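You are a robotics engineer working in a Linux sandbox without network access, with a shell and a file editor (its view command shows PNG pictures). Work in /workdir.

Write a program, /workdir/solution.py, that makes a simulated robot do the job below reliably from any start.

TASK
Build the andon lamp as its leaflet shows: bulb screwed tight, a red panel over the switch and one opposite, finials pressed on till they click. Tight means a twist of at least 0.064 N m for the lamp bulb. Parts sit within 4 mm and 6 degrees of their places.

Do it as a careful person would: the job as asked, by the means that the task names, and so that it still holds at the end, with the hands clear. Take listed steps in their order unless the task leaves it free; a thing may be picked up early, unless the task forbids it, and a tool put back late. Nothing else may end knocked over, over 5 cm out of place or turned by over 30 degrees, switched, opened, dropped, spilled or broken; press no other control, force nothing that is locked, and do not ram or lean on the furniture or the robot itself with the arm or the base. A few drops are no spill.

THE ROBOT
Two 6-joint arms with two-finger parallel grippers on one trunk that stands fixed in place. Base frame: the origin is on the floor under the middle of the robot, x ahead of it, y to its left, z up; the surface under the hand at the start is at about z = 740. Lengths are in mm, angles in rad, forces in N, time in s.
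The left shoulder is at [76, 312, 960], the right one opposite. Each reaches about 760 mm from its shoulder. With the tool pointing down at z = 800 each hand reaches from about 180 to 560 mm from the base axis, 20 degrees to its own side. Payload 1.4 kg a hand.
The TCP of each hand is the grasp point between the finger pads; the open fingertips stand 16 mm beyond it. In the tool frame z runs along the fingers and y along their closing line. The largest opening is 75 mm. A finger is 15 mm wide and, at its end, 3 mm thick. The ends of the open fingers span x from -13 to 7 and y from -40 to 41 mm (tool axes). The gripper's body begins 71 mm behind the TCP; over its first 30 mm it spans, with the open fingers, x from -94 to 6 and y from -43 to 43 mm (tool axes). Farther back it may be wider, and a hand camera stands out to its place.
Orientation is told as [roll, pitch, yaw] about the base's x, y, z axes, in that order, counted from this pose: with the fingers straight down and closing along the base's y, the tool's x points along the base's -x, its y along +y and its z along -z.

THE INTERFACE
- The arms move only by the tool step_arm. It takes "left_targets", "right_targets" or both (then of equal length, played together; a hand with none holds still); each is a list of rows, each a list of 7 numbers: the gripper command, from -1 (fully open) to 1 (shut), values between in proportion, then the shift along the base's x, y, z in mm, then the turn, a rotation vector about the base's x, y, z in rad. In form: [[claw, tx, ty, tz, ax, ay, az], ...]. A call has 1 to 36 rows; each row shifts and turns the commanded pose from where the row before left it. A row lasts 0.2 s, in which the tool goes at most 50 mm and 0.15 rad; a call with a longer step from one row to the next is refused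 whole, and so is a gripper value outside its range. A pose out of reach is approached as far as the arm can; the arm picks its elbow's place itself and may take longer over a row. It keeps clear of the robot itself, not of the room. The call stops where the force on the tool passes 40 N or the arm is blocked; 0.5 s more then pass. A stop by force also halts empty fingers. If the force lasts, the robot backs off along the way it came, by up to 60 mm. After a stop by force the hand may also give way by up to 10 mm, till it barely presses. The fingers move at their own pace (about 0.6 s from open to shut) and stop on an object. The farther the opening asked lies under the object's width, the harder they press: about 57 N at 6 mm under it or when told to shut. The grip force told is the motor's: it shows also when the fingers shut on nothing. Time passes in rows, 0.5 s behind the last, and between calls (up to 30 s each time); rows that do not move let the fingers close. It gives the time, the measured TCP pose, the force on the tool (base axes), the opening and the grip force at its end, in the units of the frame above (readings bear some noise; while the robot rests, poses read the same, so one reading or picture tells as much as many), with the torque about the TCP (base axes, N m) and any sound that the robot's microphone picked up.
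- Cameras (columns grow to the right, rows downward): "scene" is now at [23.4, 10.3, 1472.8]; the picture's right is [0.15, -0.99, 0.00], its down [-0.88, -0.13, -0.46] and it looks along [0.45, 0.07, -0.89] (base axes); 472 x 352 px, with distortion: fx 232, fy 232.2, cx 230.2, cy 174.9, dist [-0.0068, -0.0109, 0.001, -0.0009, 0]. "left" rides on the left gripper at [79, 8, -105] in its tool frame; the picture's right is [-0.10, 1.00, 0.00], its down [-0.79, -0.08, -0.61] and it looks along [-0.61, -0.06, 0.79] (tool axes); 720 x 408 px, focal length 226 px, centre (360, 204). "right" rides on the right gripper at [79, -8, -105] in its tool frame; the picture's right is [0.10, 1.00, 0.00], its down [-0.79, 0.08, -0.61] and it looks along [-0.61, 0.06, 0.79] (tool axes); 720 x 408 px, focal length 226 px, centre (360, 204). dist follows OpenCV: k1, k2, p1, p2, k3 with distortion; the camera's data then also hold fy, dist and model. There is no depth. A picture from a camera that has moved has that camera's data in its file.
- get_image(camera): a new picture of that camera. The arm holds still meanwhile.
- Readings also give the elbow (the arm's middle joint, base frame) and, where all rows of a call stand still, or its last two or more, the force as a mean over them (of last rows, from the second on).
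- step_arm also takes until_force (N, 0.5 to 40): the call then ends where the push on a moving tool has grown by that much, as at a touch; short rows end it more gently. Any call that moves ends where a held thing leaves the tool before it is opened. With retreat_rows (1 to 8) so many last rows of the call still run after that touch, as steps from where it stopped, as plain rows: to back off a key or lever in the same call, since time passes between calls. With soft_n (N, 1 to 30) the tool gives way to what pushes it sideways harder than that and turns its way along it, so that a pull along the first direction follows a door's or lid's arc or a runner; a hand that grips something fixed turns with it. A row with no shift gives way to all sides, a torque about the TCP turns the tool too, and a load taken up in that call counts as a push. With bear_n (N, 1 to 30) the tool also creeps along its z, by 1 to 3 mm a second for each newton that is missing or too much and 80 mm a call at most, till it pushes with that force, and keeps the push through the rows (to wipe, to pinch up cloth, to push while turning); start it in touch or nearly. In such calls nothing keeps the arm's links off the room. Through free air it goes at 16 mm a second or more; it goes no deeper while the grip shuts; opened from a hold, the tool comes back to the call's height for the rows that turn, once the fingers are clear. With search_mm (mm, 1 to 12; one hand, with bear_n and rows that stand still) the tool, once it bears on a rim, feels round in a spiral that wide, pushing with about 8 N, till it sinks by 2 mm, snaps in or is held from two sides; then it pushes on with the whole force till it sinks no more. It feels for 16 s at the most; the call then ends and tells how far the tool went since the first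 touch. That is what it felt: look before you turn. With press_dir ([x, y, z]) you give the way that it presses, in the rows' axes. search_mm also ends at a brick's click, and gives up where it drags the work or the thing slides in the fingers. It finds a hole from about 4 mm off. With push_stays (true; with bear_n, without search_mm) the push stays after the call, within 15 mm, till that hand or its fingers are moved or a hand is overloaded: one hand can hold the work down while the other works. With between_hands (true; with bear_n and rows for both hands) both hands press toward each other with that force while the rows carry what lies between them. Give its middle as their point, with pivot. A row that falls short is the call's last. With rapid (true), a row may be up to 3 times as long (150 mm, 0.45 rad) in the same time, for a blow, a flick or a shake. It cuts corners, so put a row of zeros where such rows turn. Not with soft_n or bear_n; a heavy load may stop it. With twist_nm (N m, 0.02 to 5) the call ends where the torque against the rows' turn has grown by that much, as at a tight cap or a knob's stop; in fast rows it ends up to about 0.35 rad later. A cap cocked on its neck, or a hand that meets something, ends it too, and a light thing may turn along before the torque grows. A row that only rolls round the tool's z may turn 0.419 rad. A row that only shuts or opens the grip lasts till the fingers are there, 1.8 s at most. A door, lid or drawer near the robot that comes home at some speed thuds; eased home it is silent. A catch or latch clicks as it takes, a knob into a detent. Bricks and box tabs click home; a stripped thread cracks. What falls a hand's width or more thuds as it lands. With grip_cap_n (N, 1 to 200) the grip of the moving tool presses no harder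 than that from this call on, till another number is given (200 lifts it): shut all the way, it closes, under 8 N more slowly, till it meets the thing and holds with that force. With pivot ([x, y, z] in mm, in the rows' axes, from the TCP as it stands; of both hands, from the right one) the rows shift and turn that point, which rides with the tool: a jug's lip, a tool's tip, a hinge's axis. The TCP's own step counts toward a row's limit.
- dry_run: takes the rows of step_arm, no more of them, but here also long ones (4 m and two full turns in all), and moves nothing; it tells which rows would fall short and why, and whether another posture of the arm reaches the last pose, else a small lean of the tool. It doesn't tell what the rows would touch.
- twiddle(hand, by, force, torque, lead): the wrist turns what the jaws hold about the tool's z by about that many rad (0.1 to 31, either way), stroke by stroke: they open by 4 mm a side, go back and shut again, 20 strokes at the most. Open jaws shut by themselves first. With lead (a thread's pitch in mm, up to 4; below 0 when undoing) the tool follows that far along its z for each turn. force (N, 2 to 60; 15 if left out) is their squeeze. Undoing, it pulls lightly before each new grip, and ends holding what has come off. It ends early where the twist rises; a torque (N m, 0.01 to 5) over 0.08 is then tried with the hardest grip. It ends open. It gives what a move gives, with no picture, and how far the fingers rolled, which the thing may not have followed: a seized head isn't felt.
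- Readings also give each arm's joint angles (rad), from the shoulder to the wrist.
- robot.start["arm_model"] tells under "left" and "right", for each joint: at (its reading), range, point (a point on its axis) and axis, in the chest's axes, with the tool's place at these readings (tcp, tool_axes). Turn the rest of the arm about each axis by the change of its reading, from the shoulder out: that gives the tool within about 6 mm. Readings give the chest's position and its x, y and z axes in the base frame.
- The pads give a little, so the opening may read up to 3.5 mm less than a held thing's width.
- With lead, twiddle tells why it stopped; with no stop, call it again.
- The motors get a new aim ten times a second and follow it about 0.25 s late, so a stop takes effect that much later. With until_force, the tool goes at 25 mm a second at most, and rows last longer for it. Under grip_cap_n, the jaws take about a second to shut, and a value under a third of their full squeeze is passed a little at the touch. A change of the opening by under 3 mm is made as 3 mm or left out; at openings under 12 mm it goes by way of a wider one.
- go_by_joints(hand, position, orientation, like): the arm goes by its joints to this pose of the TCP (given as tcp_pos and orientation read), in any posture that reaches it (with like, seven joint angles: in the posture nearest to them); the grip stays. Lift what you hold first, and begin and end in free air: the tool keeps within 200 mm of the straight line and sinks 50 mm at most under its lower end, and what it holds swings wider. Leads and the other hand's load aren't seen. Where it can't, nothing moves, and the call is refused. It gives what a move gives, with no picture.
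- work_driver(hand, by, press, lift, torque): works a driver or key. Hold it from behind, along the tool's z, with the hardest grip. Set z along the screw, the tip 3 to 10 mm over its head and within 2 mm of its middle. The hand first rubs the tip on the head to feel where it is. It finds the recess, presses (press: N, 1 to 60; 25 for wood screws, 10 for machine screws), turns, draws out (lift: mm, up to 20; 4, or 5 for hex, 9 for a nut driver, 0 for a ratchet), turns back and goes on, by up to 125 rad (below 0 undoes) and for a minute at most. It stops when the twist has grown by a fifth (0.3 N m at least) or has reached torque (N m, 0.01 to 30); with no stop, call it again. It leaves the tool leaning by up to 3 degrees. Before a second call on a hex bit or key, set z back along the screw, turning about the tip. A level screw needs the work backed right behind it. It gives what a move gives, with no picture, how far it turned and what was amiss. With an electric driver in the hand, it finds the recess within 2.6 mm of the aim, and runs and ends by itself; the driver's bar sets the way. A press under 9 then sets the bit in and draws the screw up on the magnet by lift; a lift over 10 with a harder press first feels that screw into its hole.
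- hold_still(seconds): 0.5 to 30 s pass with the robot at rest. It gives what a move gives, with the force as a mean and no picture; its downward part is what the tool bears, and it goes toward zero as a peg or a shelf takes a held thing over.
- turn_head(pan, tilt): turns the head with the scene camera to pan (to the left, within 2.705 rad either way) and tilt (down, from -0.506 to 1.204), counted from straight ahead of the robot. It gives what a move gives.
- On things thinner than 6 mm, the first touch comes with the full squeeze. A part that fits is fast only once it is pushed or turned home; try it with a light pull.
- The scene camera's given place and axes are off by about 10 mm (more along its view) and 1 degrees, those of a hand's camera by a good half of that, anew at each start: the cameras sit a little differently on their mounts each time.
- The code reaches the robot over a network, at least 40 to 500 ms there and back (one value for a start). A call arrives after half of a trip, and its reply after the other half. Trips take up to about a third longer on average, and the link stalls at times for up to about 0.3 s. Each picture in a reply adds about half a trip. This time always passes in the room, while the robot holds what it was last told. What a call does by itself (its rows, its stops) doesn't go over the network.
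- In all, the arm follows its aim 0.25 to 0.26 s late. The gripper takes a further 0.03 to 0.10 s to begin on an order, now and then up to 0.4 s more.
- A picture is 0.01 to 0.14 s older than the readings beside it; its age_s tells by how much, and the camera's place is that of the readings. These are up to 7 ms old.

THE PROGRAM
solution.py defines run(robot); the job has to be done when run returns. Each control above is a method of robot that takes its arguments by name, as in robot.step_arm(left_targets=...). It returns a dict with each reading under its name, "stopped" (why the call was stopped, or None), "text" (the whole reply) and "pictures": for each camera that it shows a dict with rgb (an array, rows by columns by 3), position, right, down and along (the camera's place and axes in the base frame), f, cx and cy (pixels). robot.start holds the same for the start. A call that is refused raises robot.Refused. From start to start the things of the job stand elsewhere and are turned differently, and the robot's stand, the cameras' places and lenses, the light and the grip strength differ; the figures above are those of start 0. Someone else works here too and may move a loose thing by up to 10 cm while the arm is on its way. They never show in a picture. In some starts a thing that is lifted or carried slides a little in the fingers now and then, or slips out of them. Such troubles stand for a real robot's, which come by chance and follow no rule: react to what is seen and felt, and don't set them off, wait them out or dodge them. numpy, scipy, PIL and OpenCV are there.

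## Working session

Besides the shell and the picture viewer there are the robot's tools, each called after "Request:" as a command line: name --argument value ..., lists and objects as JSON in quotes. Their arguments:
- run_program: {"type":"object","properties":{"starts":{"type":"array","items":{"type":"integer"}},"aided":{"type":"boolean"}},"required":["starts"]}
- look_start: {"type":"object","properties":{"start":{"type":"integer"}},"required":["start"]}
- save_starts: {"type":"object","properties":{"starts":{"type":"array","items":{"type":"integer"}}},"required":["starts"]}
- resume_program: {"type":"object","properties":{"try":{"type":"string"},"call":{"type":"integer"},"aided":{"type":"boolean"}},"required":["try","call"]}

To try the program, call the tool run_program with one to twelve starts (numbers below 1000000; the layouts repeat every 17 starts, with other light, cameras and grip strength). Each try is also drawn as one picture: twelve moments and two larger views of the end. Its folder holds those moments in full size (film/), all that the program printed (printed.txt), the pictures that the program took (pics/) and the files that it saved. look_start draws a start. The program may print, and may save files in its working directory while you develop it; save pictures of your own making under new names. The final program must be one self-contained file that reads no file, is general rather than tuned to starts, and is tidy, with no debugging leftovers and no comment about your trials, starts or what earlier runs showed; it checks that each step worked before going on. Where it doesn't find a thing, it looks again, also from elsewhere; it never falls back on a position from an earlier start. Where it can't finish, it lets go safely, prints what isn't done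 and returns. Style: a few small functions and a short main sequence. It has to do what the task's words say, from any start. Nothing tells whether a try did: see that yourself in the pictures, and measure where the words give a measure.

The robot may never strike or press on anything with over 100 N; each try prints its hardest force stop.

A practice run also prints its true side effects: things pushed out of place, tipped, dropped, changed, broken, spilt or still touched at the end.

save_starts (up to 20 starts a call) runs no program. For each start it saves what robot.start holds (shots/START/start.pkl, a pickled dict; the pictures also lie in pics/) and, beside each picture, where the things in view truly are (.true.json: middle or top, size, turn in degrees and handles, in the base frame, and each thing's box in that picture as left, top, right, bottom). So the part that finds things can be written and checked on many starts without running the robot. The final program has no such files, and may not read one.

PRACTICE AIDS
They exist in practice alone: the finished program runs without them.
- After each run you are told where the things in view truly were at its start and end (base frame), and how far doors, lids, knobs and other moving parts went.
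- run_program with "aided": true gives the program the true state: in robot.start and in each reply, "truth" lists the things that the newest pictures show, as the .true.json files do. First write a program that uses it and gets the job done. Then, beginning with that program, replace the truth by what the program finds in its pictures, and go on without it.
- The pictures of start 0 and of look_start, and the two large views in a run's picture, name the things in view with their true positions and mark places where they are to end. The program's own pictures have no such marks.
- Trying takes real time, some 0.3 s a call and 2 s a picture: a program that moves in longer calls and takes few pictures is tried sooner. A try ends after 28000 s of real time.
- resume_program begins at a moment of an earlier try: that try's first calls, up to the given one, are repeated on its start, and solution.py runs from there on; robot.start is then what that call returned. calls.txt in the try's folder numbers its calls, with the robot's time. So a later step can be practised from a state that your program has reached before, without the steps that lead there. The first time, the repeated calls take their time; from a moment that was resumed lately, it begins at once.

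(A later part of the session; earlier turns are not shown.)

```bash
cd /workdir; cat src/g_bench.py src/h_find.py src/i_detect.py
```

```text
# ---------------------------------------------------------------- the bench and what is on it

PARKED = np.array([-0.72, -0.05, 1.55, 1.4, 1.57, -0.3])
FIXED = np.zeros(6)
IN_RACK = np.array([0.8, 1.5, 0.3, 0.004, 0.02, 0.01])
NUDGED = np.array([2.0, 2.0, 0.015])
STANDING = np.array([0.5, 0.5, 0.3, 0.004, 0.004, 0.02])


class Thing:
    """Something on the bench.  While it is held, pose and cover are in the tool's frame."""

    def __init__(self, kind, T, spread=FIXED, landmark=False):
        self.kind, self.shape, self.pose = kind, SHAPES[kind], T
        self.cover, self.landmark, self.seated = np.diag(np.square(spread)), landmark, False
        self.rest, self.balks = None, 0


def kit():
    """The things whose places on the board are given."""
    things = [Thing("table", np.eye(4)), Thing("bin", np.eye(4))]
    things += [Thing(kind, np.eye(4), landmark=True) for kind in ("board", "stands", "base")]
    things += [Thing("post", pose([*stand, 88]), STANDING, True) for stand in STANDS]
    return things + [Thing(kind, pose([*rack, 62], np.pi / 2 * Z), IN_RACK)
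                     for kind, rack in zip(2 * ["red panel", "cream panel"], RACKS)]


class Bench:
    """The robot's picture of the bench, kept up to date with its cameras."""

    def __init__(self, robot):
        self.robot, self.things = robot, kit()
        self.arms = [Arm(robot, "left"), Arm(robot, "right")]
        self.head_error, self.last_seen = np.eye(4), {}
        self.base = next(thing for thing in self.things if thing.kind == "base")
        self.base.seated, self.lamp_cover = True, np.diag(NUDGED ** 2) / 25
        self.seats = lamp_seats(self.base)

    def other(self, arm):
        return self.arms[arm is self.arms[0]]

    def held(self):
        return self.arms[0].held or self.arms[1].held

    def next_seat(self, kind):
        return next(seat for seat in self.seats if seat.kind == kind and not seat.part)

    def loose(self):
        return [t for t in self.things if t.rest is not None and t not in (arm.held for arm in self.arms)]

    def bodies(self, without=()):
        """Shapes and poses of the things that no hand holds."""
        left_out = [*without, *(arm.held for arm in self.arms)]
        return [(thing.shape, thing.pose) for thing in self.things if thing not in left_out]

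    def arm_bodies(self, arm):
        forearm, wrist, tool = arm.frames(arm.q)
        hand = arm.hand() + [(BRACKET, np.eye(4))]
        return [(shape, tool @ T) for shape, T in hand] + list(zip(LIMBS, (forearm, wrist)))

    def obstacles(self, without=(), more=()):
        """What stands on the table and the board."""
        floor = [t for t in self.things if t.kind in ("table", "board")]
        return Obstacles(self.bodies([*without, *floor]) + list(more))

    def travel(self, arm, goal, shake=True):
        """Takes an arm to joint angles on a free way, once the other arm is parked."""
        other = self.other(arm)
        if abs(other.q - PARKED).max() > 0.1 and goal is not PARKED:
            self.travel(other, PARKED, shake=False)
        obstacles, load = Obstacles(self.bodies() + self.arm_bodies(other), ROOMY), arm.held and (arm.held.shape, arm.held.pose)
        width = max(arm.width, OPEN * (1 - arm.claw) / 2)
        arm.move(route(arm, goal, lambda q: arm_clearance(arm, q, obstacles, width, load)), shake)

    def look(self, arm, free=(), view=None):
        """Takes a picture, and corrects the poses of the arm, the lamp and the free things by it."""
        view = view or arm.picture()
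        spread, gain = arm.doubt()
        tool, eye = arm.tool, inv(arm.mount)
        held = [a.held for a in self.arms]
        marks = [t for t in self.things if t.kind not in ("table", "bin") and t not in [*free, *held]]
        view.pose = tool @ arm.mount

        def model(x):
            world = eye @ inv(nudged(tool, x[:6]))
            lamp = world @ self.lamp_slide(x[6:9])
            poses = [nudged(t.pose, step) for t, step in zip(free, x[9:].reshape(-1, 6))] + [t.pose for t in marks]
            return [[(t.shape, (lamp if t.seated else world) @ T) for t, T in zip([*free, *marks], poses)]]

        rest = self.bodies([*free, *marks]) + self.arm_bodies(self.other(arm))
        hand = arm.hand() + ([(arm.held.shape, arm.held.pose)] if arm.held else [])
        others = [(shape, inv(view.pose) @ T) for shape, T in rest] + [(shape, eye @ T) for shape, T in hand]
        prior = block_diag(spread, self.lamp_cover, *(t.cover + 1e-8 * np.eye(6) for t in free))
        faith = [1] * len(free) + [1 if t.landmark else 0.01 for t in marks]
        lost, view.quality = np.trace(spread[3:, 3:]) > 0.02 ** 2, -1
        for attempt in range(10 if lost else 1):
            trial = Fit([view], model, [others], prior, faith=faith)
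            trial.y[:6] = RANDOM.normal(0, 1, 6) * (attempt > 0)
            found, size = trial.align().support()
            quality = found @ (size * faith) / (size @ faith + 50)
            if quality > view.quality:
                fit, share, length, view.quality = trial, found, size, quality
            if quality > 0.6:
                break
        view.placed = bool(view.quality > (0.5 if lost else 0.25))
        for k, thing in enumerate(free):
            own = slice(6 * k + 9, 6 * k + 15)
            thing.pose, thing.cover = nudged(thing.pose, fit.x[own]), fit.covariance[own, own]
            thing.share, thing.length = share[k], length[k]
        if view.placed:
            arm.learn(fit.x[:6], spread - fit.covariance[:6, :6], gain)
            self.move_lamp(self.lamp_slide(fit.x[6:9]))
            self.lamp_cover = fit.covariance[6:9, 6:9] + np.diag(NUDGED ** 2) / 400
        view.pose = arm.tool @ arm.mount
        view.others = view.sees([body for a in self.arms for body in self.arm_bodies(a)])
        return view

    def lamp_slide(self, step):
        """The motion of the lamp when it slides and turns on the board."""
        return self.base.pose @ pose([*step[:2], 0], step[2] * Z) @ inv(self.base.pose)

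    def move_lamp(self, motion):
        for thing in self.things:
            if thing.seated:
                thing.pose = motion @ thing.pose

    def head_view(self):
        view = View(self.robot.get_image(camera="scene")["pictures"]["scene"])
        view.pose = self.head_error @ self.arms[0].stand @ view.told
        view.others = view.sees([body for arm in self.arms for body in self.arm_bodies(arm)])
        return view

    def find_board(self, view):
        """Sets the world frame from a picture of the head camera."""
        bodies = [(t.shape, t.pose) for t in self.things if t.kind != "table"]
        for _ in range(12):
            guess = pose([RANDOM.normal(465, 25), RANDOM.uniform(-100, 200), 751])
            view.pose = inv(guess) @ view.told

            def model(x):
                return [[(shape, inv(view.pose) @ pose(x[:3], x[3:]) @ T) for shape, T in bodies]]

            fit = Fit([view], model, [[(SHAPES["table"], inv(view.pose))]], [45, 70, 12, 0.015, 0.015, 0.04])
            share, _ = fit.search((8, 5, 3, 2, 1.2), 1200).refine().support()
            if share[3] > 0.5 and share.mean() > 0.4:
                world = guess @ pose(fit.x[:3], fit.x[3:])
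                scale = (view.told[2, 3] - 751) / (view.told[2, 3] - world[2, 3])
                upright = pose(view.told[:3, 3] + scale * (world - view.told)[:3, 3], twist(world)[5] * Z)
                self.head_error = inv(world) @ upright
                for arm in self.arms:
                    arm.stand = inv(upright)
                view.pose = inv(world) @ view.told
                return True
        return False

    def find_leaflet(self, view):
        others = [(shape, inv(view.pose) @ T) for shape, T in self.bodies()]
        best = 0, pose([150, 40, TABLE_TOP])
        for y in (-60, 10, 80, 150):
            def at(x):
                return pose([200 + x[0], y + x[1], TABLE_TOP], x[2] * Z)

            fit = Fit([view], lambda x: [[(SHAPES["leaflet"], inv(view.pose) @ at(x))]], [others], [30, 40, 0.08])
            share = fit.search((6, 3, 1.5)).refine().support()[0][0]
            if share > max(best[0], 0.4):
                best = share, at(fit.x)
        self.things.append(Thing("leaflet", best[1]))


def calibrate_mount(arm, views, widths):
    """Finds where the camera sits on the hand from the gripper's outline in its own pictures."""
    def model(x):
        return [[(shape, inv(nudged(arm.mount, x)) @ T) for shape, T in arm.hand(w)[:3]] for w in widths]

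    others = [[(MOTOR, inv(arm.mount))]] * len(views)
    fits = [Fit(views, model, others, [5, 5, 5, 0.008, 0.008, 0.008]).search((8, 5, 3, 2)).refine((4, 3, 2, 1.5))
            for _ in range(3)]
    best = max(fits, key=lambda fit: fit.support()[0].mean())
    arm.mount = nudged(arm.mount, best.x)


def viewpoints(bench, arm, targets, distance, lowest):
    """Reachable, roomy joint angles from which the hand camera looks at one of the targets."""
    n = 3000
    turns = spin(2, RANDOM.uniform(-np.pi, np.pi, n)) @ spin(1, RANDOM.normal(0, 0.4, n))
    tools = turns @ spin(0, RANDOM.normal(0, 0.3, n)) @ TOOL_DOWN
    spot = arm.mount[:3, 3] + np.outer(RANDOM.uniform(*distance, n), [-0.25, 0, 0.97])
    tools[:, :3, 3] = targets[RANDOM.integers(len(targets), size=n)] - apply_each(tools, spot)
    q, reach = arm.angles(tools)
    q = q[(reach > 0.08) & (tools[:, 2, 3] > lowest)][:150]
    return q[arm_clearance(arm, q, Obstacles(bench.bodies(), ROOMY), arm.width) >= ROOMY]


# ---------------------------------------------------------------- looking round

def ground(points):
    """Height of the board or the table under points."""
    x, y = points[..., 0], points[..., 1]
    return np.where((x > FELT[0][0] - 3) & (x < FELT[0][1] + 3) & (abs(y) < FELT[1][1] + 3), 0.0, TABLE_TOP)


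def floor_grid(step, height):
    """Points this high over all places where a part may lie."""
    points = np.mgrid[-270:235:step, -540:600:step, 0:1].reshape(3, -1).T.astype(float)
    points[:, 2] = ground(points) + height
    return points


def sharpness(view, camera, points, bodies):
    """Pixels per mm with which a camera would show the points; zero where they are hidden."""
    seen = apply(inv(camera), points)
    uv = view.project(seen)
    shown = view.holds(uv, 10) & (seen[:, 2] > 30)
    shown[shown] = view.cast(bodies, uv[shown])[0] > seen[shown, 2] - 2
    return shown * view.f / np.maximum(seen[:, 2], 30)


def best_viewpoint(bench, arm, points, wish, distance, lowest=70):
    """Joint angles from which the hand camera shows most of the points that are wished for."""
    lens = View(bench.robot.start["pictures"][arm.name])
    hand = [(shape, inv(arm.mount) @ T) for shape, T in arm.hand()]
    best = 0, None
    for q in viewpoints(bench, arm, points[wish > 0.3 * wish.max()], distance, lowest)[:40]:
        camera = arm.frames(q)[2] @ arm.mount
        bodies = [(shape, inv(camera) @ T) for shape, T in bench.bodies()] + hand
        worth = (wish * sharpness(lens, camera, points, bodies).clip(0, 1.2)).sum()
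        worth /= 1 + 0.15 * abs(q - arm.q).max()
        if worth > best[0]:
            best = worth, q
    return best[1]


def get_bearings(bench):
    """Parks the arms, calibrates the hand cameras and finds the board."""
    for arm in bench.arms:
        views, widths = [View(bench.robot.start["pictures"][arm.name])], [arm.width]
        arm.claw = 0.6
        arm.move([PARKED])
        calibrate_mount(arm, views + [arm.picture()], widths + [arm.width])
    for pan, tilt in ((None, None), (0.1, 1.0), (-0.2, 0.9), (0.4, 0.9)):
        if pan is not None:
            bench.robot.turn_head(pan=pan, tilt=tilt)
        view = bench.head_view()
        if bench.find_board(view):
            bench.find_leaflet(view)
            return view
    raise Setback("the board with the lamp base is not in sight")


# ---------------------------------------------------------------- finding loose parts

UPRIGHT, ON_SIDE, ON_END, UPSIDE_DOWN = (pose(turn=np.pi / 2 * t) for t in (0 * X, X, Y, 2 * X))
# For each kind of part: its main material, and the ways in which it can lie.
LOOKS = {
    "battery": ("green", [UPRIGHT, pose(turn=0.55 * X), ON_SIDE, ON_END]),
    "holder": ("white", [UPRIGHT, ON_SIDE, UPSIDE_DOWN]),
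    "bulb": ("glass", [ON_END, pose(turn=2.1 * Y)]),
    "plain rail": ("dark", [UPRIGHT, ON_SIDE]),
    "lipped rail": ("light", [UPRIGHT, ON_SIDE, UPSIDE_DOWN]),
    "finial": ("brass", [UPRIGHT, ON_END]),
    "post": ("post", [ON_END]),
    "red panel": ("red", [ON_SIDE]),
    "cream panel": ("cream", [ON_SIDE]),
}
ROUND = ("bulb", "finial")
HUES = np.array([[1, -1, 0], [0, -1, 1], [1 / 3, 1 / 3, 1 / 3]], np.float32).T
WARMTH = np.array([0.025, -0.045, -0.04])
SURE, LIKELY, POSSIBLE = 0.42, 0.27, 0.13
LYING_FLAT = np.array([3, 3, 0.3, 0.005, 0.005, 0.12])
LYING_ASLANT = np.array([3, 3, 3, 0.12, 0.12, 0.12])


def coarse_grid(view):
    return np.mgrid[2:view.size[1]:4, 2:view.size[0]:4][::-1].transpose(1, 2, 0)


def mask(view, bodies):
    """For every fourth pixel, the depth up to which a part would show apart from the bodies, and their material."""
    uv = coarse_grid(view)
    depth, _, material, _ = view.cast(bodies, uv.reshape(-1, 2))
    low = apply(view.pose, view.rays(uv.reshape(-1, 2)) * depth[:, None])[:, 2] < 1
    floor = low & np.isin(material, [MATERIAL[name] for name in ("felt", "table", "light")])
    depth = np.where(floor, depth + 25, depth - 45).reshape(uv.shape[:2])
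    return cv2.erode(depth, np.ones((2, 2))), material.reshape(uv.shape[:2])


def study(bench, view):
    """Prepares a picture for finding parts: masks what stands there anyway, and takes colours against the felt."""
    view.open, material = mask(view, view.sees(bench.bodies(bench.loose())) + view.others)
    colour, usual = np.log(view.smooth(0.7) + 25), LOG_COLOUR[MATERIAL["felt"]]
    felt = colour[2::4, 2::4][material == MATERIAL["felt"]]
    felt = np.percentile(felt, 55, axis=0) if len(felt) > 50 else usual
    view.tint = (colour - felt.astype(np.float32)) @ HUES
    view.palette = (np.minimum(LOG_COLOUR - usual + felt, np.log(275)) - felt) @ HUES
    return view


def likeness(view, tint, material):
    """How much colours look like a material, from 0 to 1, in plain light, in glare or in light thrown back by wood."""
    mean = view.palette[MATERIAL[material]]
    glare = 0.25 * (view.palette[MATERIAL["white"]] - mean)
    spread = [0.04, 0.04, 0.12 if mean[2] > 0 else 0.22] + np.array([0.2, 0.2, 0.1]) * abs(mean)
    cover = np.diag(spread ** 2) + np.outer(glare, glare) + np.outer(WARMTH, WARMTH)
    off = (tint - (mean + 0.3 * glare).astype(np.float32)) @ np.linalg.cholesky(inv(cover)).astype(np.float32)
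    return 1 / (1 + np.einsum("...i,...i", off, off) / 6) ** 2


def probe(view, points):
    """Colours at points[n, m] of the world, and the weight of each: zero where it is hidden."""
    seen = apply(inv(view.pose).astype(np.float32), points.astype(np.float32))
    uv = view.project(seen).astype(np.float32)
    cell = (uv / 4).astype(int)
    depth = view.depth[cell[..., 1].clip(0, len(view.depth) - 1), cell[..., 0].clip(0, view.depth.shape[1] - 1)]
    z = np.maximum(seen[..., 2], 1)
    weight = (view.holds(uv) & (z > 30) & (z < depth)) * np.minimum(view.f / z, 1.5)
    return np.concatenate([cv2.remap(view.tint, rows, None, cv2.INTER_LINEAR)
                           for rows in np.array_split(uv, len(uv) // 30000 + 1)]), weight


def resting(kind, rest):
    """A part lying on z = 0 in one of its ways."""
    T = LOOKS[kind][1][rest]
    return raised(T, -apply(T, SHAPES[kind].points)[:, 2].min())


@functools.cache
def stencil(kind, rest):
    """Points of a part just inside and just outside its outline as seen from above; of a round part, from the side."""
    T = ON_END if kind in ROUND else LOOKS[kind][1][rest]
    above = View(dict(f=9000, cx=100.5, cy=100.5, rgb=np.zeros((201, 201, 3)),
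                      right=X, down=-Y, along=-Z, position=9000 * Z))
    uv = np.mgrid[:201, :201][::-1].reshape(2, -1).T
    depth = above.cast([(SHAPES[kind], inv(above.pose) @ T)], uv)[0].reshape(201, 201)
    inset = cv2.distanceTransform((depth < 9100).astype(np.uint8), cv2.DIST_L2, 5)
    ring = cv2.findContours((inset > 3).astype(np.uint8), cv2.RETR_EXTERNAL, cv2.CHAIN_APPROX_NONE)[0][0][:, 0]
    count = 12 + len(ring) // 16
    u, v = ring[np.arange(count) * len(ring) // count].T
    dv, du = np.gradient(cv2.GaussianBlur(inset, (0, 0), 1.5))
    inside = np.c_[u - 100, 100 - v, (9000 - depth[v, u]) * (kind not in ROUND)]
    outside = inside + 7 * unit(np.c_[-du[v, u], dv[v, u], np.zeros(count)])
    return apply(inv(T), inside), apply(inv(T), outside)


def stencil_scores(kind, rest, poses, views):
    """How well the pictures show a part's colour inside its outline and another outside, at each pose."""
    inside, outside = stencil(kind, rest)
    axes, places = poses[:, :3, :3].transpose(0, 2, 1).copy(), poses[:, None, :3, 3]
    score, total = 0, 0.5 * len(inside)
    for view in views:
        if kind in ROUND:
            axes[:, 1] = unit(np.cross(axes[:, 2], places[:, 0] - view.pose[:3, 3]))
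        (a, weight), (b, _) = probe(view, inside @ axes + places), probe(view, outside @ axes + places)
        contrast, like = np.sqrt(np.einsum("...i,...i", a - b, a - b)), likeness(view, a, LOOKS[kind][0])
        if kind == "bulb":
            like = np.where(inside[:, 2] < -12, 0.3 + 0.5 * likeness(view, a, "steel"), like)
        score += (weight * like * contrast / (contrast + 0.15)).sum(1)
        total += weight.sum(1)
    return score / total


def proposals(kind, views, places):
    """Likely poses of a kind of part near the places, the best first, each with its way of lying."""
    material, rests = LOOKS[kind]
    round_about = 16 * np.array([0 * X, X, Y, -X, -Y])
    salience, total = 0, 0.5
    for view in views:
        tint, weight = probe(view, places[:, None] + round_about)
        contrast = norm(tint[:, 1:] - tint[:, :1], axis=2).max(1)
        salience += weight[:, 0] * likeness(view, tint[:, 0], material) * contrast / (contrast + 0.15)
        total += weight[:, 0]
    chance = (salience / total) ** 4 + 1e-12
    found = []
    for rest in range(len(rests)):
        T, inside = resting(kind, rest), stencil(kind, rest)[0]
        n = 300 * len(inside) if len(places) > 5000 else 80 * len(inside)
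        poses = spin(2, RANDOM.uniform(0, 2 * np.pi, n)) @ T
        anchors = apply_each(poses, inside[RANDOM.integers(len(inside), size=n)] * RANDOM.uniform(0.6, 1, (n, 1)))
        poses[:, :2, 3] += (places[RANDOM.choice(len(places), n, p=chance / chance.sum())] - anchors)[:, :2]
        poses[:, 2, 3] += ground(poses[:, :3, 3])
        size = norm(inside, axis=1).max()
        for jitter in (1.0, 0.7, 0.4, 0.25, 0):
            scores = stencil_scores(kind, rest, poses, views)
            best = distinct(poses, scores, 0.3 * size, 16 if jitter else 8)
            poses, scores = poses[best], scores[best]
            if jitter:
                poses = np.concatenate([poses, jittered(np.repeat(poses, 40, axis=0), size, jitter)])
        found += [(score, rest, T) for score, T in zip(scores, poses)]
    return sorted(found, key=lambda item: -item[0])


def distinct(poses, scores, apart, count):
    """Indices of the best poses that differ in place or heading."""
    marks = np.c_[poses[:, :3, 3] / apart, 0.8 * poses[:, :2, 2], 0.02 * apart * poses[:, :2, 0]]
    scores, chosen = scores.copy(), []
    while len(chosen) < count and scores.max() >= 0:
        chosen.append(scores.argmax())
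        scores[norm(marks - marks[chosen[-1]], axis=1) < 1] = -1
    return chosen


def jittered(poses, size, scale):
    steps = RANDOM.normal(0, scale, (len(poses), 6))
    turns = Rotation.from_rotvec(steps[:, 3:] * [3, 3, 6] / max(size, 20)).as_matrix()
    out = poses.copy()
    out[:, :3, :3] = turns @ poses[:, :3, :3]
    out[:, :3, 3] += steps[:, :3] * [3, 3, 2]
    out[:, :2, 3] += poses[:, :2, 0] * RANDOM.normal(0, scale * size / 8, (len(poses), 1))
    return out


def fitted(kind, T, spread, views, bodies, blurs=(2, 1.2)):
    """A part fitted to pictures from a first guess, with the share of its outline that they confirm."""
    def model(x):
        return [[(SHAPES[kind], inv(view.pose) @ nudged(T, x))] for view in views]

    others = [view.sees(bodies) + view.others for view in views]
    fit = Fit(views, model, others, spread, 3.0).search(blurs, 90 * len(blurs)).refine()
    part = Thing(kind, nudged(T, fit.x))
    part.cover, part.share, part.length = fit.covariance, *(value[0] for value in fit.support())
    return part


def level(kind, rest, T):
    """The pose near T in which a part lies flat on the board or the table."""
    flat = resting(kind, rest)
    turn = T @ inv(flat)
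    flat = pose([*T[:2, 3], 0], np.arctan2(turn[1, 0] - turn[0, 1], turn[0, 0] + turn[1, 1]) * Z) @ flat
    points = apply(flat, skin(SHAPES[kind], 6))
    return raised(flat, np.percentile(ground(points[points[:, 2] < 2.5]), 60))


def settled(kind, rest, T, views, bodies):
    """The better of two fits: lying flat on the board or the table, or lying aslant."""
    flat, aslant = (fitted(kind, *guess, views, bodies)
                    for guess in ((level(kind, rest, T), LYING_FLAT), (T, LYING_ASLANT)))
    flat.share += 0.04 + 1.5 / norm(SHAPES[kind].points, axis=1).max()
    part = max(flat, aslant, key=lambda part: part.share)
    part.merit = part.share * np.sqrt(0.03 + stencil_scores(kind, rest, part.pose[None], views)[0])
    part.rest, part.flat = rest, part is flat
    return part


def detect(bench, kind, views, places, hint=None):
    """The likeliest part of this kind that the pictures show near the places and that is not known yet."""
    bodies = bench.bodies()
    known, loose = Obstacles(bodies), [(t.shape, t.pose) for t in bench.loose()]
    for view in views:
        view.depth = np.minimum(view.open, mask(view, view.sees(loose))[0]) if loose else view.open
    places = places[known.gaps(places) > 3]
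    for leaflet in (t for t in bench.things if t.kind == "leaflet"):
        x, y, _ = apply(inv(leaflet.pose), places).T
        places = places[(x < 0) | (abs(y) > 215)]
    guesses = proposals(kind, views, places) if len(places) else []
    if hint:
        guesses.insert(0, (guesses[0][0] if guesses else 0, hint.rest, hint.pose))
    found, reach = None, 6 + 0.4 * norm(SHAPES[kind].points, axis=1).max()
    for _ in range(5):
        if not guesses or found and (found.merit > SURE or guesses[0][0] < 0.1):
            break
        place = guesses[0][2][:3, 3]
        here = [g for g in guesses if norm(g[2][:3, 3] - place) < reach]
        guesses = [g for g in guesses if norm(g[2][:3, 3] - place) >= reach]
        best = sorted(views, key=lambda view: -probe(view, place[None, None] + 8 * np.eye(3))[1].sum())[:3]
        parts = [settled(kind, rest, T, best, bodies) for score, rest, T in here[:6] if score >= 0.65 * here[0][0]]
        parts = [part for part in parts if known.gaps(part.pose[None, :3, 3])[0] > 0]
        found = max(parts + [found] * bool(found), key=lambda part: part.merit, default=None)
    return found
```

```bash
cd /workdir; cat src/j_plan.py src/k_seats.py src/l_survey.py
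```

```text
# ---------------------------------------------------------------- choosing grasps

def round_pinches(height, width):
    return [((0, 0, height), np.cos(a) * X + np.sin(a) * Y, width, 0) for a in np.arange(12) * np.pi / 12]


PANEL_PINCHES = [((x, 0, z), Y, 4, abs(x) / 30 + (53 - z) / 30) for x in (-32, -16, 0, 16, 32) for z in (53, 38)]
# For each kind of part: its pinches (middle, closing line, width, price), how far past the middle
# the fingertips may reach, and how many turns about its z axis leave it the same.
HOLDS = {
    "battery": ([((0, 0, 5), Y, 30, 0), ((0, 0, 5), X, 46, 2), ((0, 0, 0), Z, 17, 3), ((0, 0, 0), Y, 30, 1)], (3.5,), 2),
    "holder": (round_pinches(6, 26.5), (8,), 4),
    "bulb": (round_pinches(10.5, 32), (8, 12), 24),
    "post": ([((0, 0, z), axis, 18.5, 0.3 + z / 100) for z in (-30, -5, 20, 40) for axis in (X, Y)], (12, 4), 4),
    "red panel": (PANEL_PINCHES, (8,), 2),
    "cream panel": (PANEL_PINCHES, (8,), 2),
    "plain rail": ([((x, 0, 0.5), Y, 18.2, abs(x) / 30) for x in (-35, -18, 0, 18, 35)]
                   + [((x, 0, 0), Z, 11, 0.5) for x in (-30, 0, 30, -68, 68)], (3.5, 2), 2),
    "lipped rail": ([((x, 0, 5), Y, 18.2, abs(x) / 30) for x in (-35, -18, 0, 18, 35)]
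                    + [((x, 0, 0), Z, 22, 0.5) for x in (-25, 0, 25)]
                    + [((x, 0, 5.5), Z, 11, 1.0) for x in (-68, 68)], (4, 7), 2),
    "finial": (round_pinches(-2, 15.6) + [((0, 0, 0), Z, 18.7, 2)], (2, 4), 24),
    "base": ([((x, 47.2 * s, 30), Y, 48, 0) for x in (-4, -2, 0, 2, 4) for s in (1, -1)], (8,), 1),
}
# The ways of lying, as in LOOKS, in which a part may be put down, and how far it may lean when it is let go.
PUT_DOWN = {"battery": [(0, 0), (0, 0.7)], "holder": [(0, 0), (1, 0)], "bulb": [(0, 0)], "post": [(0, 0)], "finial": [(0, 0), (1, 0)],
            "plain rail": [(0, 0), (0, 0.75)], "lipped rail": [(0, 0), (0, 0.4)]}
COMPACT = ("battery", "holder", "bulb", "finial")
# A grasp: the tool's pose in the part's frame, the width held, a price, the length of the approach, the middle
# between the pads, and the width once a part that was taken askew has turned flat between them.
GRASP = np.dtype([("tool", float, (4, 4)), ("width", float), ("price", float), ("approach", float),
                  ("middle", float, 3), ("narrow", float)])
SPARE, LIFT, HOVER = 13.0, 30.0, 12.0
LEEWAY = np.array([0, 0, 0, 0.14, 0, 0])
LAMP_ZONE, PART_ZONE = Shape(box("room", 600, 230, 50)), Shape(box("room", 130, 130, 50))


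def swept(x, z):
    """Whether points in the tool's frame lie where the fingers close."""
    return (x < 8) & (x > -9 - 0.9 * (16 - z)) & (z < 17.5)


@functools.cache
def grasps(kind):
    """All ways to hold a kind of part squarely."""
    pinches, overlaps, _ = HOLDS[kind]
    rows = []
    for (middle, axis, width, price), sign, overlap in itertools.product(pinches, (1, -1), overlaps):
        for angle in np.radians(np.arange(0, 360, 5)):
            z = pose(turn=angle * axis)[:3, :3] @ (Y if axis[2] else -Z)
            T = frame(np.cross(sign * axis, z), sign * axis, z, middle - (16 - overlap) * z)
            x, y, z = apply(inv(T), skin(SHAPES[kind], 3)).T
            bumps = swept(x, z) & (abs(y) > width / 2 + 1.5) & (abs(y) < width / 2 + 30)
            bumps |= (z < -58) & (x > -98) & (x < 12) | (z < -88) & (x < 108) & (x > 0)
            if not bumps.any():
                approach = np.clip(42 - z[(x < 8) & (x > -30)].min(), 40, 100)
                rows.append((T, width, price + 0.05 * (max(overlaps) - overlap), approach, middle, width))
    return np.array(rows, GRASP)


def grasps_askew(part):
    """Grasps that close level, turned aside from the square ones; they serve to carry a part to a better place."""
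    holds, up, found = grasps(part.kind), part.pose[2, :3], []
    holds = holds[(abs(holds["tool"][:, :3, 1] @ up) < 0.3) & (holds["tool"][:, :3, 2] @ up < 0)]
    closing = holds["tool"][:, :3, 1]
    levelling = Rotation.from_rotvec(np.cross(up, closing) * (closing @ up)[:, None])
    for angle in (-0.7, -0.45, -0.22, 0, 0.22, 0.45, 0.7):
        turned, turn = holds.copy(), (Rotation.from_rotvec(angle * up) * levelling).as_matrix()
        turned["tool"][:, :3, 3] -= holds["middle"]
        turned["tool"][:, :3] = turn @ turned["tool"][:, :3]
        turned["tool"][:, :3, 3] += holds["middle"]
        x, y, z = apply_each(inv(turned["tool"])[:, None], skin(part.shape, 4)).T
        turned["width"] = np.maximum(2 * (abs(y) * swept(x, z)).max(0), holds["width"] + 0.1)
        turned["price"] += 2 + 5 * abs(angle)
        found.append(turned[turned["width"] < OPEN - SPARE])
    return np.concatenate(found)


def alike(kind, T):
    """All poses in which a part looks as it does at T."""
    return T @ spin(2, np.arange(HOLDS[kind][2]) * 2 * np.pi / HOLDS[kind][2])


def height_of_hand(arm, tools, widths):
    """How far the hand stays above the board or the table."""
    corners = [(finger.points[:12], s / 2) for finger, s in zip(arm.fingers, (1, -1))]
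    corners += [(shape.points[::step] - 3 * Z, 0) for shape, step in ((arm.palm, 1), (MOTOR, 2), (BRACKET, 1))]
    points = np.concatenate([p + np.multiply.outer(widths * s, Y)[:, None] for p, s in corners], axis=1)
    points = points @ tools[:, :3, :3].transpose(0, 2, 1) + tools[:, None, :3, 3]
    height = points[..., 2] - ground(points)
    return np.minimum(height[:, :24].min(1), height[:, 24:].min(1) - 6)


def stance_costs(arm, obstacles, poses, holds, rise, prices=0, exact=True):
    """Costs[pose, grasp] of holding a part at these poses with these grasps: infinite where the arm cannot
    reach or has no room to come and go, along its fingers when empty and straight up with the part.
    Unless it has to be exact, the hand may lean a little to spare the wrist."""
    limit, leeway = 200 if exact else 400, np.multiply.outer([[not exact], [1], [1], [not exact], [not exact]], LEEWAY)
    tool = (poses[:, None] @ holds["tool"]).reshape(-1, 4, 4)
    prices = np.broadcast_to(prices + holds["price"], (len(poses), len(holds))).ravel()
    cost, holds = np.full(len(tool), np.inf), np.tile(holds, len(poses))
    rows = np.flatnonzero((tool[:, 2, 2] < 0.05) & np.isfinite(prices))
    rows = rows[arm.rough_reach(tool[rows]) > -0.2]
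    rows = rows[np.argsort(prices[rows] + tool[rows, 2, 2] + RANDOM.uniform(0, 3, len(rows)))[:12 * limit]]
    above = height_of_hand(arm, tool[rows], holds["width"][rows] + SPARE)
    rows, above = rows[above > 0.5], above[above > 0.5]
    if len(rows):
        tool, back = tool[rows], -holds["approach"][rows]
        q, reach = arm.angles(np.stack([tool, tool @ slid(back / 2, Z), tool @ slid(back, Z),
                                        raised(tool, rise / 2), raised(tool, rise)]))
        keep = np.flatnonzero((reach > -1).all(0) & (reach_left(q - leeway).min(0) > 0.03) & (np.ptp(q, axis=0).max(1) < 0.9))
        tilt, reach = np.arccos(-tool[:, 2, 2].clip(-1, 1)), reach.min(0)
        rough = prices[rows] + 12 * (0.2 - reach).clip(0) + 1.2 * tilt ** 2 + 0.6 / above.clip(0.3, 6)
        keep = keep[np.argsort(rough[keep] + RANDOM.uniform(0, 2, len(keep)))]
        for batch in np.array_split(keep, len(keep) // limit + 1):
            if len(batch) and np.isfinite(cost).sum() < limit / 3:
                width = np.tile(holds["width"][rows[batch]] + SPARE, 5)
                room = arm_clearance(arm, q[:, batch].reshape(-1, 6), obstacles, width).reshape(5, -1).min(0)
                cost[rows[batch]] = np.where(room > 1, rough[batch] + 6 / room.clip(0.5, 12), np.inf)
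    return cost.reshape(len(poses), -1)


class Move:
    """Take a part with this arm and grasp, and bring it to this pose: its seat, or a rest on the board."""

    def __init__(self, cost=np.inf, part=None, arm=None, hold=None, goal=None):
        self.cost, self.part, self.arm, self.hold, self.goal = cost, part, arm, hold, goal
        self.rest = self.ends = None


def cheapest(moves):
    return min(moves, key=lambda move: move.cost, default=Move())


def first_holds(bench, part, at=None, obstacles=None, askew=False):
    """For each arm that can take a part, or that holds it: the grasps, priced for taking it."""
    for arm in bench.arms:
        if arm.held is part and at is None:
            return [(arm, np.array([(inv(part.pose), arm.width, 0, arm.approach, 0 * X, arm.width)], GRASP))]
    found, obstacles = [], obstacles or bench.obstacles([part])
    for arm in bench.arms:
        holds, poses = grasps_askew(part) if askew else grasps(part.kind).copy(), (part.pose if at is None else at)[None]
        holds["price"] = stance_costs(arm, obstacles, poses, holds, LIFT, exact=False)[0]
        found += [(arm, holds[np.isfinite(holds["price"])])]
    return [(arm, holds) for arm, holds in found if len(holds)]


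def pick_price(bench, part, obstacles):
    """The price of the cheapest grasp that gets a part away from where it lies."""
    for askew in (False, True)[:1 + (part.kind in COMPACT)]:
        prices = [holds["price"].min() for _, holds in first_holds(bench, part, None, obstacles, askew)]
        if min(prices, default=np.inf) < 7:
            break
    return min(prices, default=np.inf)


def best_move(bench, part, options, goals, rise, prices=0):
    """The cheapest way to bring a part to one of the goals with one of the arms and grasps on offer."""
    moves = []
    for arm, holds in options:
        cost = stance_costs(arm, bench.obstacles([part]), goals, holds, rise, np.reshape(prices, (-1, 1)))
        goal, k = np.unravel_index(cost.argmin(), cost.shape)
        moves.append(Move(cost[goal, k], part, arm, holds[k], goals[goal]))
    return cheapest(moves)


def free_spots(bench, part, rest, lean, count, shun):
    """Poses, drawn at random, in which a part could be put down on the board, clear of the lamp and the shunned."""
    lying = pose(turn=lean * X) @ LOOKS[part.kind][1][rest]
    lying = raised(lying, 4 * (lean > 0) - apply(lying, part.shape.points)[:, 2].min())
    poses = spin(2, RANDOM.uniform(0, 2 * np.pi, 600)) @ lying
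    poses[:, :2, 3] = RANDOM.uniform([-170, -400], [90, 400], (600, 2))
    zones = [(LAMP_ZONE, bench.base.pose)] + [(PART_ZONE, pose(thing.pose[:3, 3])) for thing in shun]
    room = bench.obstacles([part], zones).clearance(part.shape, poses, 10, berth=20)
    on_board = ground(apply_each(poses[:, None], 1.1 * part.shape.points[::3])).min(1) == 0
    return poses[np.argsort(-room - 100 * on_board)[:min(count, (on_board & (room > 0)).sum())]]


def detour(bench, part, options, shun):
    """A move that puts a part down where the rest of its way to a seat is cheap."""
    moves, seat = [], bench.next_seat(part.kind)
    for _, (rest, lean) in itertools.product(range(10), PUT_DOWN.get(part.kind, ()) if options else ()):
        spots = free_spots(bench, part, rest, lean, 4, shun)
        if len(spots):
            move = best_move(bench, part, options, np.concatenate([alike(part.kind, T) for T in spots]), LIFT, lean)
            if move.cost < np.inf:
                move.rest, move.ends = rest, level(part.kind, rest, move.goal)
                move.cost += min(seat.best_move(bench, part, first_holds(bench, part, move.ends)).cost, 40)
                moves.append(move)
            if sum(move.cost < 25 for move in moves) > 4 or len(moves) > 9:
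                break
    return cheapest(moves)


def way_aside(bench, part, shun=()):
    """The cheapest detour, with a grasp askew if the square ones are dear."""
    move = detour(bench, part, first_holds(bench, part), shun)
    if move.cost > 13 and part.kind in COMPACT and not bench.held():
        return cheapest([move, detour(bench, part, first_holds(bench, part, askew=True), shun)])
    return move


def in_the_way(bench, part):
    """The things that are best moved before a part is taken."""
    near = [t for t in bench.things if t is not part and not t.seated and t.kind in PUT_DOWN]
    near = sorted(near, key=lambda thing: norm((thing.pose - part.pose)[:2, 3]))[:4]
    best = np.inf, ()
    for others in (c for count in range(5) for c in itertools.combinations(near, count)):
        if 8 * len(others) + 2 < best[0]:
            price = 8 * len(others) + pick_price(bench, part, bench.obstacles([part, *others]))
            best = min(best, (price, others), key=lambda pair: pair[0])
    return best[1]


# ---------------------------------------------------------------- the lamp as the leaflet shows it

POST_FOOT, POST_TOP = BASE_TOP - 19.6, BASE_TOP + 125.2


class Seat:
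    """Where a part belongs on the base.

    The part begins to go in at the height entry above that place, and is let go at one of the drops.
    A part with no lead-in goes in corner first: slopes tell how it leans for that, along x and y.
    """

    def __init__(self, base, kind, place, entry, across=False, drops=(0,), posts=(), slopes=(0, 0)):
        self.base, self.kind, self.entry, self.drops, self.posts = base, kind, entry, drops, posts
        self.local, self.slopes, self.part = pose(place, across * np.pi / 2 * Z), np.array([*slopes, 0]), None

    @property
    def pose(self):
        """The seat follows the base, and the posts that it rests on."""
        T = self.base.pose @ self.local
        if not self.posts or not all(seat.part for seat in self.posts):
            return T
        tops = np.array([apply(seat.part.pose, 70 * Z) for seat in self.posts])
        ought = np.array([apply(seat.pose, 70 * Z) for seat in self.posts])
        span, usual = tops[-1] - tops[0], ought[-1] - ought[0]
        return nudged(T, np.r_[(tops - ought).mean(0)[:2], 0, 0, 0, np.cross(usual, span)[2] / 110 ** 2])

    def aside(self):
        """A panel waits a little inward of its seat, clear of the pins."""
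        return -14 * unit((self.pose - self.base.pose)[:3, 3] * [1, 1, 0]) * ("panel" in self.kind)

    def best_move(self, bench, part, options):
        return cheapest(best_move(bench, part, options, alike(self.kind, raised(self.pose, drop)),
                                  self.entry + HOVER - drop, 3 * rank) for rank, drop in enumerate(self.drops))


def lamp_seats(base):
    """All seats in the order of the leaflet."""
    seat = functools.partial(Seat, base)
    posts = {(a, b): seat("post", (55 * a, 55 * b, POST_FOOT + 88), 19.6, slopes=(0.07, 0.07)) for a, b in CORNERS}
    seats = [seat("battery", (0, 0, POCKET_FLOOR + 8.1), 16.5, True, (7, 10), slopes=(0.045, 0.03)),
             seat("holder", (0, 0, RECESS_FLOOR + 15.5), 5.6, slopes=(0.028, 0.028)),
             seat("bulb", (0, 0, RECESS_FLOOR + 31 + 18), 13.3, slopes=(0.1, 0.1)), *posts.values()]

    def sides(kind, height, entry, across, drop):
        way = np.array([across, not across])
        return [seat(kind, (*(55 * s * way), height), entry, across, (0, drop),
                     [posts[(s, t) if across else (t, s)] for t in (1, -1)], 0.07 * ~way * ("panel" in kind))
                for s in (1, -1)]

    seats += sides("red panel", BASE_TOP + 62.5, 124.5, True, 20) + sides("cream panel", BASE_TOP + 62.5, 124.5, False, 20)
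    seats += sides("plain rail", POST_TOP + 5.5, 31.5, False, 18) + sides("lipped rail", POST_TOP + 11, 20.5, True, 13)
    return seats + [seat("finial", (55 * a, 55 * b, POST_TOP + 23 + 9.1), 8.5, posts=[post])
                    for (a, b), post in posts.items()]


# ---------------------------------------------------------------- searching the bench

KIT = {"battery": 1, "holder": 1, "bulb": 1, "plain rail": 2, "lipped rail": 2, "finial": 4,
       "post": 4, "red panel": 2, "cream panel": 2}


def missing(bench):
    return [kind for kind, count in KIT.items() for _ in range(count - sum(t.kind == kind for t in bench.things))]


def places_near(point, radius):
    places = floor_grid(4, 10)
    return places[norm(places[:, :2] - point[:2], axis=1) < radius]


def note_parts(bench, views, places, least):
    """Adds the missing parts that the pictures show clearly enough."""
    absent = set()
    for kind in missing(bench):
        part = None if kind in absent else detect(bench, kind, views, places)
        if part and part.merit > least:
            bench.things.append(part)
            print("  found", kind, part.pose[:3, 3].round(), part.rest, part.flat, round(part.merit, 2))  #dbg
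        else:
            absent.add(kind)


def look_round(bench, views, centre, radius, shots, kind=None):
    """Takes pictures round a point from ever new places, till the missing parts, or one of a kind, are found."""
    points = floor_grid(30, 8)
    points = points[(bench.obstacles().gaps(points) > 5) & (norm(points[:, :2] - centre[:2], axis=1) < radius)]
    wish, wanted = np.ones(len(points)), missing(bench).count(kind)
    for least, distance in ((0.33, (270, 380)), (0.3, (200, 300)), (0.25, (170, 270))):
        for arm in sorted(bench.arms, key=lambda arm: -abs(arm.q - PARKED).max()):
            for _ in range(shots):
                q = best_viewpoint(bench, arm, points, wish, distance)
                if q is not None:
                    bench.travel(arm, q, shake=False)
                    view = bench.look(arm)
                    views += [study(bench, view)] * view.placed
                    shown = sharpness(view, view.pose, points, view.sees(bench.bodies()) + view.others)
                    wish *= 1 - 0.7 * shown.clip(0, 1.2) * view.placed
        note_parts(bench, views, places_near(centre, radius), least)
        if not missing(bench) or missing(bench).count(kind) < wanted:
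            return


def survey(bench):
    """Gets the bearings of both arms, and looks for all parts."""
    views = [study(bench, get_bearings(bench))]
    base = np.array([[x, y, BASE_TOP] for x, y in 70 * np.array(CORNERS)])
    for arm in bench.arms:
        for _ in range(4):
            bench.travel(arm, best_viewpoint(bench, arm, base + Z, np.ones(4), (330, 420), 215), shake=False)
            view = bench.look(arm)
            if view.placed:
                views.append(study(bench, view))
                break
        else:
            raise Setback(f"the {arm.name} hand's camera does not find the board")
    look_round(bench, views, 0 * X, 700, 3)
    return True
```

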